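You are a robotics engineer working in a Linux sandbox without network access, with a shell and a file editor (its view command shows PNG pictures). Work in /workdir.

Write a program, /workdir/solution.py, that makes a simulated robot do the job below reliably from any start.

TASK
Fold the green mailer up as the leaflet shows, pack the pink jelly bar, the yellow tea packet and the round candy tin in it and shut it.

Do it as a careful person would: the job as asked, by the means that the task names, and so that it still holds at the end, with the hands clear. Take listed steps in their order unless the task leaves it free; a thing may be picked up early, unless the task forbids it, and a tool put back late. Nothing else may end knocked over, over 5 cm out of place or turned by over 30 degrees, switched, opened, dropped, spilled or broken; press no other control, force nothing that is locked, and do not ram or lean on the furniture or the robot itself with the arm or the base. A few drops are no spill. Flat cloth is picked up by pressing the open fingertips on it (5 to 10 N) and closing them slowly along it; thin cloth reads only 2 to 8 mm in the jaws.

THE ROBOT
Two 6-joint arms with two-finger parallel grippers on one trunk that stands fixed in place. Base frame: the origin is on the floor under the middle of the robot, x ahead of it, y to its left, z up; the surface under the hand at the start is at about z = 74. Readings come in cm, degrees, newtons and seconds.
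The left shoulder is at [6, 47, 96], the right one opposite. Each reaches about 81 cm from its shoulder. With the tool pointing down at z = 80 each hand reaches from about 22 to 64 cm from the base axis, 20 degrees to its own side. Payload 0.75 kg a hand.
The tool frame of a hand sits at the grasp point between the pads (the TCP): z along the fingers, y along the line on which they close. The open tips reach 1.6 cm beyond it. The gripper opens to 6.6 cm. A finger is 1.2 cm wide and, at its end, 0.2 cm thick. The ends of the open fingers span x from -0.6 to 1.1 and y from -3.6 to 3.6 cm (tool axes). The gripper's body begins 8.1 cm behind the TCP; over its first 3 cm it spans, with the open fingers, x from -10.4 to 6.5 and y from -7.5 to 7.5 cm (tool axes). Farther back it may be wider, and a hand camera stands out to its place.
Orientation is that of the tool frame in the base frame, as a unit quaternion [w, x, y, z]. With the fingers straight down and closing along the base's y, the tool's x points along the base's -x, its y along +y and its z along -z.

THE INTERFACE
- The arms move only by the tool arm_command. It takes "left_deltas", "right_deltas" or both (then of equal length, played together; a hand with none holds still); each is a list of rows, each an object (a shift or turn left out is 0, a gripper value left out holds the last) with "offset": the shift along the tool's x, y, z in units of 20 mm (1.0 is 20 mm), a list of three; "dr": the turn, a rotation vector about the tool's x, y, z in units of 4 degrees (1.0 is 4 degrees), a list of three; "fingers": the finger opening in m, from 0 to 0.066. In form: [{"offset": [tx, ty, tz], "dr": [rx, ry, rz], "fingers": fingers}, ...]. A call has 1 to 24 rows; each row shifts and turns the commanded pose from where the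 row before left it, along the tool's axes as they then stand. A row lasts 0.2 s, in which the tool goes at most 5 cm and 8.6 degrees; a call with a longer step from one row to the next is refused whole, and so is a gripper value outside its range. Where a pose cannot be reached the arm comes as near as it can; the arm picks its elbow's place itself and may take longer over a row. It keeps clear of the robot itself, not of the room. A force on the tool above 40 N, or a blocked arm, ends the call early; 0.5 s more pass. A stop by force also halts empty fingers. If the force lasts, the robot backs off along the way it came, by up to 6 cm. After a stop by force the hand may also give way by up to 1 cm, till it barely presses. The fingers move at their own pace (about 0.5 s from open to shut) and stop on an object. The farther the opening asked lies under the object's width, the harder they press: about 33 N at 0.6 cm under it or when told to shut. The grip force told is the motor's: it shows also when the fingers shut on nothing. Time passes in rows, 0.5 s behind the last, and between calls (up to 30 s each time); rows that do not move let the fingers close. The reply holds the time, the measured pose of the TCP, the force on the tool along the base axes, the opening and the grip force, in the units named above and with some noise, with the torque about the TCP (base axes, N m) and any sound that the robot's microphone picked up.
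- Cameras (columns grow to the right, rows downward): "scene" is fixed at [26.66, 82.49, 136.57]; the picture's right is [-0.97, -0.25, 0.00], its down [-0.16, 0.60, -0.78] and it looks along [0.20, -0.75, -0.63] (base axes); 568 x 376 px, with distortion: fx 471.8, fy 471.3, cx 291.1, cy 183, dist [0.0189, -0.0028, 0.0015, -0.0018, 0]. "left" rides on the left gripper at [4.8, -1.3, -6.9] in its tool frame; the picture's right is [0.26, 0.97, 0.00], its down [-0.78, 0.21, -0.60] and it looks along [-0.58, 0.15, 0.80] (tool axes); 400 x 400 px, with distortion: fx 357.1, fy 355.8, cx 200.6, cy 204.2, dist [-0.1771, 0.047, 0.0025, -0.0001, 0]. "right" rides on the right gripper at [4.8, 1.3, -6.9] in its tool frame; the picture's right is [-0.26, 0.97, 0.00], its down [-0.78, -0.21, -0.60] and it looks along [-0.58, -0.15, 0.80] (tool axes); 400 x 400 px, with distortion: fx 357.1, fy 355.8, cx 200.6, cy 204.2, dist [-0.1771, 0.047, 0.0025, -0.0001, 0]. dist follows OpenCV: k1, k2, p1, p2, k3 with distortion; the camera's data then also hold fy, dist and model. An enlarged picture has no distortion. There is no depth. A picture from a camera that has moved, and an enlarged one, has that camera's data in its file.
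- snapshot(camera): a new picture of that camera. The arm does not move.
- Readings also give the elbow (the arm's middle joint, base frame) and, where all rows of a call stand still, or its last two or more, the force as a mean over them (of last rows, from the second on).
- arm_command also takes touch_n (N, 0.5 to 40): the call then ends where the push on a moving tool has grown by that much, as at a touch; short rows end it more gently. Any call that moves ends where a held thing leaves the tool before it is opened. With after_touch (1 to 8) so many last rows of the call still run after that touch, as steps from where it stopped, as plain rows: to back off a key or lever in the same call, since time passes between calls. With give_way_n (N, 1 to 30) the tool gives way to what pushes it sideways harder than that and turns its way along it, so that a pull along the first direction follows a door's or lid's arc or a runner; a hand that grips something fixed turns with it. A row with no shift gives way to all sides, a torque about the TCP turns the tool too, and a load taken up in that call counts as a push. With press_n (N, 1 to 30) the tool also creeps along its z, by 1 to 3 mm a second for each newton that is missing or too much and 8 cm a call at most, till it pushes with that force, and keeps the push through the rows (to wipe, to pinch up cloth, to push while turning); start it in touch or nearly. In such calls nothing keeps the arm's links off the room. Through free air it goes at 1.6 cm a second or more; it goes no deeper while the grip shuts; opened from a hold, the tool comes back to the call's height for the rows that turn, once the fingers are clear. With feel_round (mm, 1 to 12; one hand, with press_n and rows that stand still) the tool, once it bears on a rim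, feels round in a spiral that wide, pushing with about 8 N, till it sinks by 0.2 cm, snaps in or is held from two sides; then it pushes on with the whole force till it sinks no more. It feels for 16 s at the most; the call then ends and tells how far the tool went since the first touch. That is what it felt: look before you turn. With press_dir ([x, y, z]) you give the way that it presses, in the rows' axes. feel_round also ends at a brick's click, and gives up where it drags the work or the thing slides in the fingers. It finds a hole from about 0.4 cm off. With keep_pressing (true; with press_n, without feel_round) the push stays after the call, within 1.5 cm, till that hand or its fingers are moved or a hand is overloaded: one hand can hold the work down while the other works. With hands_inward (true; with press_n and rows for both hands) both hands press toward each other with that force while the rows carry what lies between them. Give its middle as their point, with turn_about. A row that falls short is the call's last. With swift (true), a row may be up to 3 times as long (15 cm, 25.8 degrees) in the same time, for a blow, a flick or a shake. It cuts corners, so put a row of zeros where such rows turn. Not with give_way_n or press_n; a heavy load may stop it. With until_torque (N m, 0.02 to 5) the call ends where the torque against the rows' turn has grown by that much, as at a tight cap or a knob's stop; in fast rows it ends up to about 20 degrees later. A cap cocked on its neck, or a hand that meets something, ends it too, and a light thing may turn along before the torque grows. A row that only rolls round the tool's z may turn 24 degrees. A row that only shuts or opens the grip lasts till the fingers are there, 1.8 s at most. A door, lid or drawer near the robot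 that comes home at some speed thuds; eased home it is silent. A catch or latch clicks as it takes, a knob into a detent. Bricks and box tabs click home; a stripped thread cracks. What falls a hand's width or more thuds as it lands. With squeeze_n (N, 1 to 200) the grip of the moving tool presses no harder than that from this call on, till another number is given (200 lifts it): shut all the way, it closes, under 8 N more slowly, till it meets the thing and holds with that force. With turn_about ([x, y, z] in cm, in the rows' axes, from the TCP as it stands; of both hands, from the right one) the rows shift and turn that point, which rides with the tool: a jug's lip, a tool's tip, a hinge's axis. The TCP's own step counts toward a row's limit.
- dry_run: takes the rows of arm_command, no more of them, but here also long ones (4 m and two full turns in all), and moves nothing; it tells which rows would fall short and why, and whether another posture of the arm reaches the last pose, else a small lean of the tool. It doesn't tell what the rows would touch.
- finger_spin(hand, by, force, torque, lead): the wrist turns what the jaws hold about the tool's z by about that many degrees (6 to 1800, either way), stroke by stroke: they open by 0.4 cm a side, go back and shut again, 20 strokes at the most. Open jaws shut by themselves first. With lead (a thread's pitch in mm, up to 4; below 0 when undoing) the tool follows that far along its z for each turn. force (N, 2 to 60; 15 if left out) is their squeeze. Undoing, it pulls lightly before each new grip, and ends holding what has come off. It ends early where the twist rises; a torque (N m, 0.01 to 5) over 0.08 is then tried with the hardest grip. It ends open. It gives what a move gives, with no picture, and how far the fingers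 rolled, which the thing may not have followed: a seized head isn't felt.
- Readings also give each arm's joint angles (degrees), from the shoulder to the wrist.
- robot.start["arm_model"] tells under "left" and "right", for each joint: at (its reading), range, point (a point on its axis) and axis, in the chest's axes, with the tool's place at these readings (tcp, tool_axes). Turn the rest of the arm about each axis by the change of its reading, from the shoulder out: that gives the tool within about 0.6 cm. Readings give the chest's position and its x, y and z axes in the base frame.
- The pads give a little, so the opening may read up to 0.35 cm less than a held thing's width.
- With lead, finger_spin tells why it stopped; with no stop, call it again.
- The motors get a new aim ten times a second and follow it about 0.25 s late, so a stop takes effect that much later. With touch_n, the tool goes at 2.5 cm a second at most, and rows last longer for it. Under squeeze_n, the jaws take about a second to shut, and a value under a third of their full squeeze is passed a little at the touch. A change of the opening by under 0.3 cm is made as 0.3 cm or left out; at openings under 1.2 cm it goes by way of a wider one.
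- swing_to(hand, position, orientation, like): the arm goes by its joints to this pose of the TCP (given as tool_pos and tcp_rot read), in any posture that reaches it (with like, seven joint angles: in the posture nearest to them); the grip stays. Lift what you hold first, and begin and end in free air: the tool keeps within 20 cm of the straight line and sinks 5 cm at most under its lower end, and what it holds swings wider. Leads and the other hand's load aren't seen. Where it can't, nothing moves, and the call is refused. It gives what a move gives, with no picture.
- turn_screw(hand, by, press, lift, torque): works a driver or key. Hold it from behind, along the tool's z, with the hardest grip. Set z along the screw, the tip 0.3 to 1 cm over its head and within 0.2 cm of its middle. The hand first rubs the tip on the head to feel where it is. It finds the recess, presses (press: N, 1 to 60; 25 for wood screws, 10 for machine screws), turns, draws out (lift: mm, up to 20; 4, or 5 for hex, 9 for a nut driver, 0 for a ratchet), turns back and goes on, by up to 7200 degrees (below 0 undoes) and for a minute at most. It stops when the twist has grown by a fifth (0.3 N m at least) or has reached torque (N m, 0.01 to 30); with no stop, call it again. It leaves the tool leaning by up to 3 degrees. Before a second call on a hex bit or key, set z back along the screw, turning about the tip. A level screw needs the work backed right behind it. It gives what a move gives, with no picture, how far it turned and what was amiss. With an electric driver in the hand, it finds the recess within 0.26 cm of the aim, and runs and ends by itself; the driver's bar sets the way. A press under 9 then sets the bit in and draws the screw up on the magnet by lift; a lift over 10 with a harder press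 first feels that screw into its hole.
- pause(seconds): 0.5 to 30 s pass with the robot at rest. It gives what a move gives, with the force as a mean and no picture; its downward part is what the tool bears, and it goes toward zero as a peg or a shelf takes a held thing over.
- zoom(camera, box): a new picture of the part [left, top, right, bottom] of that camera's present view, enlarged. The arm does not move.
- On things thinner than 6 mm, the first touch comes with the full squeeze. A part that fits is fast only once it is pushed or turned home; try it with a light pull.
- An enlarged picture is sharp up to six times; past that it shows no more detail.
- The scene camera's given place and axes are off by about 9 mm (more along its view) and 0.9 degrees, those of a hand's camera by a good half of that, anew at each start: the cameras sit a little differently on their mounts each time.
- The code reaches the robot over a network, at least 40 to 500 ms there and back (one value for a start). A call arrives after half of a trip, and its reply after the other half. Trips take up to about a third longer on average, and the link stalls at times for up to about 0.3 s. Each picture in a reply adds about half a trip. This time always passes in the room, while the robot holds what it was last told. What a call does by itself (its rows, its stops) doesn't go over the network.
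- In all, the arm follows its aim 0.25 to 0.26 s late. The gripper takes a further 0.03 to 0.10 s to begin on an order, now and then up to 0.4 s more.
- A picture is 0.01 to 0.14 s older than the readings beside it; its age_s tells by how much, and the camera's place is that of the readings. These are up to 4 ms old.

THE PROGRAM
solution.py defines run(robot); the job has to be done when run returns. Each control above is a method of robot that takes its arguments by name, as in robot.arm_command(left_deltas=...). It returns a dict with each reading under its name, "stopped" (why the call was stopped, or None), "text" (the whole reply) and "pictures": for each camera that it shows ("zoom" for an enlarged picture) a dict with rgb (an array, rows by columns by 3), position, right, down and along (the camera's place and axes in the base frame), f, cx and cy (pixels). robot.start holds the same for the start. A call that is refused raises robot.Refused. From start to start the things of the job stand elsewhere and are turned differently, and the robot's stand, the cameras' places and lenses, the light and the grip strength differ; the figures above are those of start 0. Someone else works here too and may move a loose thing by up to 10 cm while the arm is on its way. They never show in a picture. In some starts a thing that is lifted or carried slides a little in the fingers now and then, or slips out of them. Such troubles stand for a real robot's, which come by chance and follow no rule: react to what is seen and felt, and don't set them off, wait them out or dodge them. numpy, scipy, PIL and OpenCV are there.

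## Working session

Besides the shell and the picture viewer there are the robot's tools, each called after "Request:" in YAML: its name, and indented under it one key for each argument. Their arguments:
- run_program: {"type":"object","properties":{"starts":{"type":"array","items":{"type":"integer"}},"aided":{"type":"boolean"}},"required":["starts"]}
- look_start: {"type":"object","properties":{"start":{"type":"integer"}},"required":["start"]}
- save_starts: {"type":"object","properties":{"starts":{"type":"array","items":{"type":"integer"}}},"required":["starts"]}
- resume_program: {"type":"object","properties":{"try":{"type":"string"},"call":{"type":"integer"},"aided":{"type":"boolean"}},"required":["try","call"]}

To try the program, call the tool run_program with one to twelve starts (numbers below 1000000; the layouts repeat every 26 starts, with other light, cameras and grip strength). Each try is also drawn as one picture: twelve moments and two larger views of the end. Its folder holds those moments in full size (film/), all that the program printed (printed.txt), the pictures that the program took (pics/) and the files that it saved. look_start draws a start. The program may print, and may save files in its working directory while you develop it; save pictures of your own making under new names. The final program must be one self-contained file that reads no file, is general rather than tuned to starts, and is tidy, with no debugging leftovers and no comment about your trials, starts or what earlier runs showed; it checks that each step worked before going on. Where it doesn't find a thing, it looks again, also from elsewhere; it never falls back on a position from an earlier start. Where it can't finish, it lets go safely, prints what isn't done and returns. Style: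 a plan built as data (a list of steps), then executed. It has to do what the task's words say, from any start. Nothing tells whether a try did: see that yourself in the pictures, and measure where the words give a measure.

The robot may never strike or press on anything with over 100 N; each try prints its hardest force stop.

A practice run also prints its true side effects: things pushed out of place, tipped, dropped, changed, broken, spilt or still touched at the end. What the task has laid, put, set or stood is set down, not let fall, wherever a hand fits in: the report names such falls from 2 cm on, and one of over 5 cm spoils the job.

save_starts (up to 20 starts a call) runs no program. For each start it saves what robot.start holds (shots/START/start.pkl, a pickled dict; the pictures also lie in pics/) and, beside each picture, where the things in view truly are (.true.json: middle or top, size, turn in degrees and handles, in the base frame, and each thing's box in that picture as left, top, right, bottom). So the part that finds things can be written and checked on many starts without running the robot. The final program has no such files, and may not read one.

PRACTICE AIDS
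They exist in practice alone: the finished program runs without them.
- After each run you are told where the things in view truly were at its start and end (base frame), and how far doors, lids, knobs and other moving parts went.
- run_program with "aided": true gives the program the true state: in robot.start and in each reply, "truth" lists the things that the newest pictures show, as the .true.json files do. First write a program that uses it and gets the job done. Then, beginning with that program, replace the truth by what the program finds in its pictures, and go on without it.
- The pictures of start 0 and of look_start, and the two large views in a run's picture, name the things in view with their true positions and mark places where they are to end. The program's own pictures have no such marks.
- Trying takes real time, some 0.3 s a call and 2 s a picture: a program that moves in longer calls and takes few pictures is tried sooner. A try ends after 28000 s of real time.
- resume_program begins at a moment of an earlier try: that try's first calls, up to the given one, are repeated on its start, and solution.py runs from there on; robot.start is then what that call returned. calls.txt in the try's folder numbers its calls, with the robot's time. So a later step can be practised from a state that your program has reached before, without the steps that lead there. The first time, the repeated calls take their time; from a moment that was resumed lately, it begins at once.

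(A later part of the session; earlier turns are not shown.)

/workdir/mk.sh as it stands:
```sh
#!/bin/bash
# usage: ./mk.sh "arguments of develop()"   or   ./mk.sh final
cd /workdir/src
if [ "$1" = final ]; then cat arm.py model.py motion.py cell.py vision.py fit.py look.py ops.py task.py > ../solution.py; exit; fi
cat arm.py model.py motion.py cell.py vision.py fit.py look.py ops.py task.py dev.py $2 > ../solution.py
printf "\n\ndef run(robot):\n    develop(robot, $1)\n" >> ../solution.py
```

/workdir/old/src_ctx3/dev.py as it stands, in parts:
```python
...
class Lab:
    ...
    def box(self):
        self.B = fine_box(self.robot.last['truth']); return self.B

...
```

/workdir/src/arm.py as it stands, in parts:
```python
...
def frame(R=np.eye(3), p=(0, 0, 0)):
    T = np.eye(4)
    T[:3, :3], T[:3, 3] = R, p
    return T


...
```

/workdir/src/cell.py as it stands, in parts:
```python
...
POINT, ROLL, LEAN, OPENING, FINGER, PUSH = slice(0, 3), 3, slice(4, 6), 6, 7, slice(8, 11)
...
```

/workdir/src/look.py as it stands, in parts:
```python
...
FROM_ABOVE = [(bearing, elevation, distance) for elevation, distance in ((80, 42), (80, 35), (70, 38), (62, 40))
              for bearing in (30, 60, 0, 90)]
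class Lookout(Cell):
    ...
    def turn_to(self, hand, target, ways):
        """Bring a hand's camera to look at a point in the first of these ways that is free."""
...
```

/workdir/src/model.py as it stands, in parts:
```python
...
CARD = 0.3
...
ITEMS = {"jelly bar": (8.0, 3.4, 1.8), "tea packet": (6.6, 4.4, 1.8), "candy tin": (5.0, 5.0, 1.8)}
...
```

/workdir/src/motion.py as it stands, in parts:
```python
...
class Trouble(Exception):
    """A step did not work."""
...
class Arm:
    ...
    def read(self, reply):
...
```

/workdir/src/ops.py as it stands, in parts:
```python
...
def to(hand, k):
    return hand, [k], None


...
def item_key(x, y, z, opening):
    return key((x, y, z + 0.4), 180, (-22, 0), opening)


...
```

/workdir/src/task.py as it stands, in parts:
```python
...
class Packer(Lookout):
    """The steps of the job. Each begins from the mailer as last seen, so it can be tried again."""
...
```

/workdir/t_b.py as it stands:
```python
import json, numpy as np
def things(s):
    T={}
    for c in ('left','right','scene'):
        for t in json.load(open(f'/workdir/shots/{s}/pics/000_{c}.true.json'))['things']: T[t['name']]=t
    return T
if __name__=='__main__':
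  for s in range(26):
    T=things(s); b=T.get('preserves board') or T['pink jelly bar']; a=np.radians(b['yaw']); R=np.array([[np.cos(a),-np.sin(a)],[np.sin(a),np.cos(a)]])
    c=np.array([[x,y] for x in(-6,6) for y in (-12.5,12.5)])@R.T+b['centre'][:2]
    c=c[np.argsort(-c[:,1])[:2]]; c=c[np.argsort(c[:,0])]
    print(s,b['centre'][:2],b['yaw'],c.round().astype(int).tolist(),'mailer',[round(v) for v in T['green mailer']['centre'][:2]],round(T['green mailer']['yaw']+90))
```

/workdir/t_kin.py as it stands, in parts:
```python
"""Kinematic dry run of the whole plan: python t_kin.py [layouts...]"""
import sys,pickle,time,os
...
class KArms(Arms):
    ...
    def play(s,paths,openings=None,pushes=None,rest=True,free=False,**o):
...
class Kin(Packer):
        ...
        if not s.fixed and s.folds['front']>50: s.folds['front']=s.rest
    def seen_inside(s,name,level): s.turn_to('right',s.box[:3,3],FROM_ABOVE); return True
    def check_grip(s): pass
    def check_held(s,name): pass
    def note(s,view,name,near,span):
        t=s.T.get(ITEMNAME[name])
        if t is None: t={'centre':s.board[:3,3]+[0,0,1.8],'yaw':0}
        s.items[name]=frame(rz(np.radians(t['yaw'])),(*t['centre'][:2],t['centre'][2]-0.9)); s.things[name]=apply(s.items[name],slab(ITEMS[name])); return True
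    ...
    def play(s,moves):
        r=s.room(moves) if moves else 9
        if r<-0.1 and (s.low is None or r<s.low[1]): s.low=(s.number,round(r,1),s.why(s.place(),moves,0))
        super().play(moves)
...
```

```bash
cd /workdir && python - <<'E'
s=open('t_kin.py').read()
s=s.replace("    def seen_inside(s,name,level): s.turn_to('right',s.box[:3,3],FROM_ABOVE); return True\n","")
s=s.replace("    def note(s,view,name,near,span):\n","    def note(s,view,name,near,span):\n        if span==8: return True\n")
open('t_kin.py','w').write(s)
E
export OMP_NUM_THREADS=1; (python t_kin.py 0 13 17 | cut -c1-200) & python t_kin.py 11 12 25 | cut -c1-200; wait
cat > x_slip.py <<'E'


SLIPS = {}


def sabotage(c):
    if isinstance(c.packed, list):
        c.packed = {name: frame(p=(1, y, CARD)) for name, y in zip(c.packed, (2.8, -2.3))}; c.filled = bool(c.packed)
    original, done = c.carry_in, set()

    def once(name, moves):
        if name in done or name not in SLIPS: return original(name, moves)
        done.add(name)
        x, y, roll = SLIPS[name]
        k = item_key(x, y, 8.5, 0); k[ROLL] += roll
        original(name, [to("right", k)])
        c.arms.play({"right": [c.arms["right"].true] * 3}, {"right": ITEMS[name][1] + 0.5})
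        raise Trouble("slipped")
    c.carry_in = once
E
cp x_slip.py /tmp/xs.py; echo 'SLIPS.update({"jelly bar": (0.3, -1, 12), "tea packet": (0.5, 0.5, -10), "candy tin": (0, -3, 0)})' >> /tmp/xs.py; ./mk.sh "resume='076_start92', prepare=sabotage" /tmp/xs.py
```

```text
11 sim841 cpu26 gap1.6@1  d12 t9  
12 sim952 cpu33 gap1.6@1 s2s2 d14 t12  8:board-0.4
25 sim858 cpu23 gap1.6@1 s2 d10 t9  
0 sim865 cpu28 gap1.6@1 s2 d9 t10  
13 sim965 cpu37 gap1.6@1 s2 d16 t14  12:board-0.1 14:board-0.1
17 sim922 cpu34 gap1.6@1 s2 d14 t12  
```

Request:
resume_program:
  try: "076_start92"
  call: 280
  aided: true

```text
start 92: the program ran to its end; ended at 556 s after 0 calls; force stops 0; side effects: gift front is still touched; picture: runs/078_start92/film.png
truly, at the start (base frame, cm): green mailer middle [36.7, 11.2, 74.1], turned -81.0 degrees; pink jelly bar middle [44.5, -26.6, 75.8], turned 71.0 degrees; green mailer inside top [37.1, 11.3, 74.3], turned -81.0 degrees; yellow tea packet middle [37.4, -24.0, 75.8], turned 71.0 degrees; round candy tin middle [52.5, -29.4, 75.8], turned 71.0 degrees; green mailer front wall middle [28.7, 9.9, 74.1], turned to -0.0 degrees (shut 90.0, open 0.0); green mailer right front ear middle [30.5, -0.1, 74.1], turned to -0.0 degrees (shut 90.0, open 0.0); green mailer right outer wall middle [38.5, 0.1, 74.1], turned to -0.0 degrees (shut 90.0, open 0.0); green mailer back wall middle [44.6, 12.5, 74.1], turned to -0.0 degrees (shut 90.0, open 0.0); green mailer left front ear middle [27.2, 20.1, 74.1], turned to -0.0 degrees (shut 90.0, open 0.0); green mailer left outer wall middle [34.8, 22.3, 74.1], turned to -0.0 degrees (shut 90.0, open 0.0); green mailer right wall top middle [39.0, -3.1, 74.1], turned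 to -0.0 degrees (shut 90.0, open 0.0); green mailer right back ear middle [46.1, 2.4, 74.1], turned to 0.0 degrees (shut 90.0, open 0.0); green mailer left back ear middle [42.8, 22.6, 74.1], turned to 0.0 degrees (shut 90.0, open 0.0); green mailer left wall top middle [34.3, 25.5, 74.1], turned to -0.0 degrees (shut 90.0, open 0.0); green mailer right inner wall middle [39.5, -6.2, 74.1], turned to -0.0 degrees (shut 90.0, open 0.0)
truly, at the end (base frame, cm): green mailer middle [42.5, 8.8, 74.2], turned -105.0 degrees; pink jelly bar middle [44.5, -26.6, 75.8], turned 71.0 degrees; green mailer inside top [42.9, 8.7, 74.4], turned -105.0 degrees; yellow tea packet middle [37.4, -24.0, 75.8], turned 71.0 degrees; round candy tin middle [52.5, -29.4, 75.8], turned 71.0 degrees; green mailer front wall middle [37.5, 10.2, 77.1], turned to 89.1 degrees (shut 90.0, open 0.0); green mailer right wall top middle [40.4, 1.1, 80.1], turned to 80.9 degrees (shut 90.0, open 0.0); green mailer right inner wall middle [40.5, 1.5, 77.3], turned to 98.3 degrees (shut 90.0, open 0.0); green mailer right outer wall middle [40.3, 0.8, 77.2], turned to 89.6 degrees (shut 90.0, open 0.0); green mailer right back ear middle [43.3, 0.4, 77.0], turned to 89.4 degrees (shut 90.0, open 0.0); green mailer back wall middle [47.5, 7.5, 77.1], turned to 89.2 degrees (shut 90.0, open 0.0); green mailer left front ear middle [41.8, 17.4, 76.9], turned to 89.4 degrees (shut 90.0, open 0.0); green mailer left inner wall middle [44.5, 16.2, 77.2], turned to 98.7 degrees (shut 90.0, open 0.0); green mailer left wall top middle [44.6, 16.6, 80.0], turned to 80.4 degrees (shut 90.0, open 0.0); green mailer lid middle [48.8, 7.2, 84.8], turned to -13.6 degrees (shut 90.0, open 0.0); green mailer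 left outer wall middle [44.7, 16.9, 77.1], turned to 89.6 degrees (shut 90.0, open 0.0)
truly, parts that move: green mailer front wall turns from 90 (shut) to 0 (open) degrees: -0 at the start, -0 to 134.5 on the way, 89.1 at the end; green mailer right front ear turns from 90 (shut) to 0 (open) degrees: -0 at the start, -0.9 to 170.3 on the way, 89.4 at the end; green mailer right outer wall turns from 90 (shut) to 0 (open) degrees: -0 at the start, -0.4 to 90.4 on the way, 89.6 at the end; green mailer back wall turns from 90 (shut) to 0 (open) degrees: -0 at the start, -0 to 154.7 on the way, 89.2 at the end; green mailer left front ear turns from 90 (shut) to 0 (open) degrees: -0 at the start, -0.9 to 170 on the way, 89.4 at the end; green mailer left outer wall turns from 90 (shut) to 0 (open) degrees: -0 at the start, -0 to 90.4 on the way, 89.6 at the end; green mailer right wall top turns from 90 (shut) to 0 (open) degrees: -0 at the start, -0.8 to 99.2 on the way, 80.9 at the end; green mailer right back ear turns from 90 (shut) to 0 (open) degrees: 0 at the start, -50.1 to 165.8 on the way, 89.4 at the end
```

```bash
cd /workdir && cat runs/078_start92/printed.txt | tail -8 | cut -c1-200; ls runs/078_start92; python - <<'E'
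import pickle,glob
import sys
sys.path.insert(0,'/workdir')
E
sed -n 278,282p runs/076_start92/calls.txt
```

```text
calls.txt
film
film.png
log.txt
printed.txt
solution.py
start.pkl
state12.pkl
278 553.4 s snapshot
279 553.5 s zoom
280 556.0 s pause
281 559.9 s arm_command
282 562.0 s arm_command
```

```bash
cd /workdir && cat runs/078_start92/log.txt | tail -12 | cut -c1-220
```

```text
Traceback (most recent call last):
  File "solution.py", line 2737, in develop
    c.save(); detail('==', c.number, words); n = c.robot.n
    ~~~~~~^^
  File "solution.py", line 2617, in save
    pickle.dump((state, {h: {k: v for k, v in self.arms[h].__dict__.items() if k != 'kin'} for h in HANDS}, self.robot.n), open(f'state{self.number}.pkl', 'wb'))
    ~~~~~~~~~~~^^^^^^^^^^^^^^^^^^^^^^^^^^^^^^^^^^^^^^^^^^^^^^^^^^^^^^^^^^^^^^^^^^^^^^^^^^^^^^^^^^^^^^^^^^^^^^^^^^^^^^^^^^^^^^^^^^^^^^^^^^^^^^^^^^^^^^^^^^^^^^^^^^
AttributeError: Can't get local object 'sabotage.<locals>.once'
```

```bash
cd /workdir && cat > x_slip.py <<'E'


SLIPS = {}


def sabotage(c):
    if isinstance(c.packed, list):
        c.packed = {name: frame(p=(1, y, CARD)) for name, y in zip(c.packed, (2.8, -2.3))}; c.filled = bool(c.packed)
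    original, done = Packer.carry_in, set()

    def once(c, name, moves):
        if name in done or name not in SLIPS: return original(c, name, moves)
        done.add(name)
        x, y, roll = SLIPS[name]
        k = item_key(x, y, 8.5, 0); k[ROLL] += roll
        original(c, name, [to("right", k)])
        c.arms.play({"right": [c.arms["right"].true] * 3}, {"right": ITEMS[name][1] + 0.5})
        raise Trouble("slipped")
    Packer.carry_in = once
E
cp x_slip.py /tmp/xs.py; echo 'SLIPS.update({"jelly bar": (0.3, -1, 12), "tea packet": (0.5, 0.5, -10), "candy tin": (0, -3, 0)})' >> /tmp/xs.py; ./mk.sh "resume='076_start92', prepare=sabotage" /tmp/xs.py
```

```text
(no output)
```

Request:
resume_program:
  try: "076_start92"
  call: 280
  aided: true

```text
start 92: the program ran to its end; ended at 888 s after 229 calls; force stops 0; side effects: gift jelly was dropped, not set down; gift tea was dropped, not set down; gift candy was dropped, not set down; pink jelly bar was let fall 8 cm into its place; yellow tea packet was let fall 7 cm into its place; round candy tin was let fall 5 cm into its place; picture: runs/079_start92/film.png
truly, at the start (base frame, cm): green mailer middle [36.7, 11.2, 74.1], turned -81.0 degrees; pink jelly bar middle [44.5, -26.6, 75.8], turned 71.0 degrees; green mailer inside top [37.1, 11.3, 74.3], turned -81.0 degrees; yellow tea packet middle [37.4, -24.0, 75.8], turned 71.0 degrees; round candy tin middle [52.5, -29.4, 75.8], turned 71.0 degrees; green mailer front wall middle [28.7, 9.9, 74.1], turned to -0.0 degrees (shut 90.0, open 0.0); green mailer right front ear middle [30.5, -0.1, 74.1], turned to -0.0 degrees (shut 90.0, open 0.0); green mailer right outer wall middle [38.5, 0.1, 74.1], turned to -0.0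 degrees (shut 90.0, open 0.0); green mailer back wall middle [44.6, 12.5, 74.1], turned to -0.0 degrees (shut 90.0, open 0.0); green mailer left front ear middle [27.2, 20.1, 74.1], turned to -0.0 degrees (shut 90.0, open 0.0); green mailer left outer wall middle [34.8, 22.3, 74.1], turned to -0.0 degrees (shut 90.0, open 0.0); green mailer right wall top middle [39.0, -3.1, 74.1], turned to -0.0 degrees (shut 90.0, open 0.0); green mailer right back ear middle [46.1, 2.4, 74.1], turned to 0.0 degrees (shut 90.0, open 0.0); green mailer left back ear middle [42.8, 22.6, 74.1], turned to 0.0 degrees (shut 90.0, open 0.0); green mailer left wall top middle [34.3, 25.5, 74.1], turned to -0.0 degrees (shut 90.0, open 0.0); green mailer right inner wall middle [39.5, -6.2, 74.1], turned to -0.0 degrees (shut 90.0, open 0.0)
truly, at the end (base frame, cm): green mailer middle [42.0, -1.6, 74.1], turned -85.0 degrees; pink jelly bar middle [42.5, -2.7, 75.2], turned 16.0 degrees; green mailer inside top [42.4, -1.6, 74.3], turned -85.0 degrees; yellow tea packet middle [42.8, 0.8, 76.2], turned -164.0 degrees; round candy tin middle [42.3, -5.4, 76.6], turned -179.0 degrees; preserves board middle [45.1, -26.8, 74.4], turned 71.0 degrees; green mailer right wall top middle [42.7, -9.6, 80.0], turned to 80.9 degrees (shut 90.0, open 0.0); green mailer right front ear middle [39.7, -9.9, 76.9], turned to 89.4 degrees (shut 90.0, open 0.0); green mailer right lid wing middle [49.2, -10.3, 84.8], turned to 0.6 degrees (shut 90.0, open 0.0); green mailer right outer wall middle [42.7, -9.9, 77.1], turned to 89.6 degrees (shut 90.0, open 0.0); green mailer right inner wall middle [42.6, -9.2, 77.2], turned to 98.3 degrees (shut 90.0, open 0.0); green mailer right back ear middle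 [45.6, -9.4, 76.9], turned to 89.4 degrees (shut 90.0, open 0.0); green mailer front wall middle [36.8, -2.1, 77.0], turned to 89.2 degrees (shut 90.0, open 0.0); green mailer tuck flap middle [50.3, -0.9, 92.1], turned to -1.0 degrees (shut 90.0, open 0.0); green mailer lid middle [48.4, -1.1, 84.8], turned to -13.5 degrees (shut 90.0, open 0.0); green mailer back wall middle [47.1, -1.2, 77.1], turned to 89.3 degrees (shut 90.0, open 0.0)
truly, parts that move: green mailer front wall turns from 90 (shut) to 0 (open) degrees: -0 at the start, -0 to 89.2 on the way, 89.2 at the end; green mailer right front ear turns from 90 (shut) to 0 (open) degrees: -0 at the start, -0 to 89.4 on the way, 89.4 at the end; green mailer right outer wall turns from 90 (shut) to 0 (open) degrees: -0 at the start, -0 to 89.6 on the way, 89.6 at the end; green mailer back wall turns from 90 (shut) to 0 (open) degrees: -0 at the start, -0 to 89.3 on the way, 89.3 at the end; green mailer left front ear turns from 90 (shut) to 0 (open) degrees: -0 at the start, -0 to 89.4 on the way, 89.4 at the end; green mailer left outer wall turns from 90 (shut) to 0 (open) degrees: -0 at the start, -0 to 89.6 on the way, 89.6 at the end; green mailer right wall top turns from 90 (shut) to 0 (open) degrees: -0 at the start, -0 to 80.9 on the way, 80.9 at the end; green mailer right back ear turns from 90 (shut) to 0 (open) degrees: 0 at the start, 0 to 89.4 on the way, 89.4 at the end
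```

```bash
cd /workdir && cp solution.py /tmp/solution_sabotage.py && cp old/final_077.py solution.py && wc -l solution.py && diff -r old/src_077 src | grep -v pycache | head -300
```

```text
2484 solution.py
diff -r old/src_077/dev.py src/dev.py
182,184c182,183
<     def seen_inside(self, name, level):
<         if LOCAL: return True
<         seen = super().seen_inside(name, level)
---
>     def pack(self, name, ys):
>         super().pack(name, ys)
186,189c185,186
<         with open('inside.pkl', 'ab') as f: pickle.dump((self.robot.n, name, level, self.box, self.robot.shots['right'], t), f)
<         B = inverse(self.box) @ self.shift
<         (detail if seen else say)(self.robot.n, 'INSIDE', name, seen, [(apply(B, x['centre']), round(x['yaw'] - self.place()[2]), x.get('tilt')) for x in t])
<         return seen
---
>         B, P = inverse(self.box) @ self.shift, self.packed[name]
>         (say if self.attempt or abs(P[1, 3] - ys[0]) > 1 else detail)(self.robot.n, 'INSIDE', name, P[:3, 3], round(np.degrees(np.arctan2(P[1, 0], P[0, 0]))), 'true', [(apply(B, x['centre']), round(x['yaw'] - self.place()[2]), x.get('tilt')) for x in t])
diff -r old/src_077/look.py src/look.py
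24c24
<         self.packed = []
---
>         self.filled = False
115c115
<         if self.packed:
---
>         if self.filled:
diff -r old/src_077/task.py src/task.py
13a14
>         self.packed = {}
340,342c341,351
<     def level_at(self, point):
<         """The height of what a thing at this point would stand on."""
<         if np.all(np.abs(apply(inverse(self.board), point)[:2]) < np.array(BOARD[:2]) / 2):
---
>     def inside(self, pose):
>         return np.all(np.abs(apply(inverse(self.box), pose[:3, 3])[:2]) < (4.6, 7.4))
> 
>     def packed_points(self):
>         """Points on the tops of the items in the mailer."""
>         tops = [apply(self.box @ pose, slab(ITEMS[name])) for name, pose in self.packed.items()]
>         return np.vstack([np.empty((0, 3)), *tops])
> 
>     def level_of(self, name, pose):
>         """The height of what an item at this place would stand on."""
>         if np.all(np.abs(apply(inverse(self.board), pose[:3, 3])[:2]) < np.array(BOARD[:2]) / 2):
344c353,355
<         return TABLE_Z + CARD * np.all(np.abs(apply(inverse(self.box), point)[:2]) < (5.15, 7.6))
---
>         tops = self.packed_points()
>         under = np.all(np.abs(apply(inverse(pose), tops)[:, :2]) < np.array(ITEMS[name][:2]) / 2 - 0.2, axis=1)
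>         return round(tops[under, 2].max(initial=TABLE_Z + CARD * self.inside(pose)), 1)
348,350c359,361
<         pose = find_item(view, name, near, span, self.level_at(near))
<         if pose is not None and pose[2, 3] != self.level_at(pose[:3, 3]):
<             pose = find_item(view, name, pose[:3, 3], 4, self.level_at(pose[:3, 3]))
---
>         pose = find_item(view, name, near, span, self.level_of(name, frame(self.box[:3, :3], near)))
>         if pose is not None and pose[2, 3] != self.level_of(name, pose):
>             pose = find_item(view, name, pose[:3, 3], 4, self.level_of(name, pose))
371c382
<         """The hand's pose for the best of the ways to take an item."""
---
>         """The hand's pose for the best of the ways to take an item, and its clearance there."""
373c384
<         cloud = np.vstack([self.card_points(),
---
>         cloud = np.vstack([self.card_points(), self.packed_points(),
382c393
<                 options.append((clear - abs(tilt) / 20 - (twist / 160) ** 4 - gap(arm.true, pose)[1] / 600, pose))
---
>                 options.append((clear - abs(tilt) / 20 - (twist / 160) ** 4 - gap(arm.true, pose)[1] / 600, pose, clear))
385c396
<         return max(options, key=lambda option: option[0])[1]
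---
>         return max(options, key=lambda option: option[0])[1:]
391c402
<         pose = self.grasp(name)
---
>         pose, _ = self.grasp(name)
393c404
<             self.reach("right", frame(p=5 * UP) @ pose, OPEN)
---
>             self.reach("right", frame(p=6.5 * UP) @ pose, OPEN)
396,397c407,408
<             pose = self.grasp(name)
<             if np.all(np.array(gap(arm.true, frame(p=5 * UP) @ pose)) < (1.5, 22)):
---
>             pose, _ = self.grasp(name)
>             if np.all(np.array(gap(arm.true, frame(p=6.5 * UP) @ pose)) < (1.5, 22)):
415,416c426,427
<     def carry_in(self, name, y, level):
<         size = ITEMS[name]
---
>     def carry_in(self, name, moves):
>         """Pick an item up and make these moves with it, checking before each that it is still held."""
419c430
<         body = apply(inverse(key_pose(item_key(0, 0, 0, 0))), block(size))
---
>         body = apply(inverse(key_pose(item_key(0, 0, 0, 0))), block(ITEMS[name]))
423c434,435
<         for move in put_in(size, y, level):
---
>         self.filled = True
>         for move in moves:
430,447c442,457
<     def inside(self, pose):
<         return pose is not None and np.all(np.abs(apply(inverse(self.box), pose[:3, 3])[:2]) < (3.2, 6.2))
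< 
<     def seen_inside(self, name, level):
<         self.turn_to("right", self.box[:3, 3], FROM_ABOVE)
<         return self.inside(find_item(self.shot("right"), name, self.box[:3, 3], 8, TABLE_Z + level))
< 
<     def pack(self, name, y, level):
<         """Set an item into the mailer, at this y and level, and see that it lies there."""
<         if name not in self.packed:
<             self.make_room(put_in(ITEMS[name], y, level) + pinch("left", *BY_SIDE))
<             if not self.find(name):
<                 raise Trouble(f"the {name} is not found")
<             if not self.inside(self.items[name]):
<                 self.carry_in(name, y, level)
<             self.packed.append(name)
<         if not self.seen_inside(name, level) and self.find(name) and not self.inside(self.items[name]):
<             self.packed.remove(name)
---
>     def pack(self, name, ys):
>         """Set an item into the mailer, at the first of these y where it lies lowest, and see that it lies there.
>         One that has slipped into the mailer is taken up and set down again, if the fingers fit round it."""
>         berths = [frame(p=(1, y, self.level_of(name, self.box @ frame(p=(1, y, 0))) - TABLE_Z)) for y in ys]
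>         berth = min(berths, key=lambda berth: berth[2, 3])
>         moves = put_in(ITEMS[name], *berth[1:3, 3])
>         self.make_room(moves + pinch("left", *BY_SIDE))
>         if not self.find(name):
>             raise Trouble(f"the {name} is not found")
>         if not self.inside(self.items[name]) or self.attempt < 4 and self.grasp(name)[1] > 0.3:
>             self.carry_in(name, moves)
>             self.items[name] = self.box @ berth
>             self.turn_to("right", self.box[:3, 3], FROM_ABOVE)
>             if not self.note(self.shot("right"), name, self.items[name][:3, 3], 8):
>                 self.find(name)
>         if not self.inside(self.items[name]):
448a459
>         self.packed[name] = inverse(self.box) @ self.items[name]
516,518c527,529
<     ("pack the jelly bar", Packer.pack, ("jelly bar", 2.8, CARD), {}),
<     ("pack the tea packet", Packer.pack, ("tea packet", -2.3, CARD), {}),
<     ("pack the candy tin", Packer.pack, ("candy tin", 0, 2.1), {}),
---
>     ("pack the jelly bar", Packer.pack, ("jelly bar", (2.8,)), {}),
>     ("pack the tea packet", Packer.pack, ("tea packet", (-2.3, 2.3)), {}),
>     ("pack the candy tin", Packer.pack, ("candy tin", (0, 2, -2)), {}),
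```

```bash
cd /workdir && cat x_slip.py && ls runs/079_start92 && tail -n 120 runs/079_start92/log.txt | cut -c1-220
```

```text
SLIPS = {}


def sabotage(c):
    if isinstance(c.packed, list):
        c.packed = {name: frame(p=(1, y, CARD)) for name, y in zip(c.packed, (2.8, -2.3))}; c.filled = bool(c.packed)
    original, done = Packer.carry_in, set()

    def once(c, name, moves):
        if name in done or name not in SLIPS: return original(c, name, moves)
        done.add(name)
        x, y, roll = SLIPS[name]
        k = item_key(x, y, 8.5, 0); k[ROLL] += roll
        original(c, name, [to("right", k)])
        c.arms.play({"right": [c.arms["right"].true] * 3}, {"right": ITEMS[name][1] + 0.5})
        raise Trouble("slipped")
    Packer.carry_in = once
calls.txt
detail.txt
film
film.png
items.pkl
log.txt
looks.pkl
pics
printed.txt
solution.py
start.pkl
state12.pkl
state13.pkl
state14.pkl
text.txt
  ! 302 Trouble('slipped') ['pack', 'pack', 'once']
313 INSIDE jelly bar [ 0.23 -1.01  0.3 ] 10 true [(array([ 0.4, -1.2,  1.2]), 11, 0)]
12 [280] pack the jelly bar x2 t=616 cpu=4 [43 -1  5] 
  ! 326 Trouble('slipped') ['pack', 'pack', 'once']
337 INSIDE tea packet [1.19 3.3  0.3 ] 11 true [(array([1.03, 2.29, 2.2 ]), -170, 30)]
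13 [314] pack the tea packet x2 t=653 cpu=7 [43 -1  6] 
  ! 349 Trouble('slipped') ['pack', 'pack', 'once']
  ! 376 Trouble('the candy tin is not found') ['pack', 'pack']
  ! 402 Trouble('the candy tin is not found') ['pack', 'pack']
  ! 428 Trouble('the candy tin is not found') ['pack', 'pack']
  ! 454 Trouble('the candy tin is not found') ['pack', 'pack']
  ! 480 Trouble('the candy tin is not found') ['pack', 'pack']
  ! 506 Trouble('the candy tin is not found') ['pack', 'pack']
14 [338] pack the candy tin FAILED t=879 cpu=28 [43 -1  5] 
end [42.0, -1.6, 74.1] -85.0 t0 bw=89 fw=89 l=-14 rbe=89 rfe=89 riw=98 row=90 rwt=81 tf=-1
```

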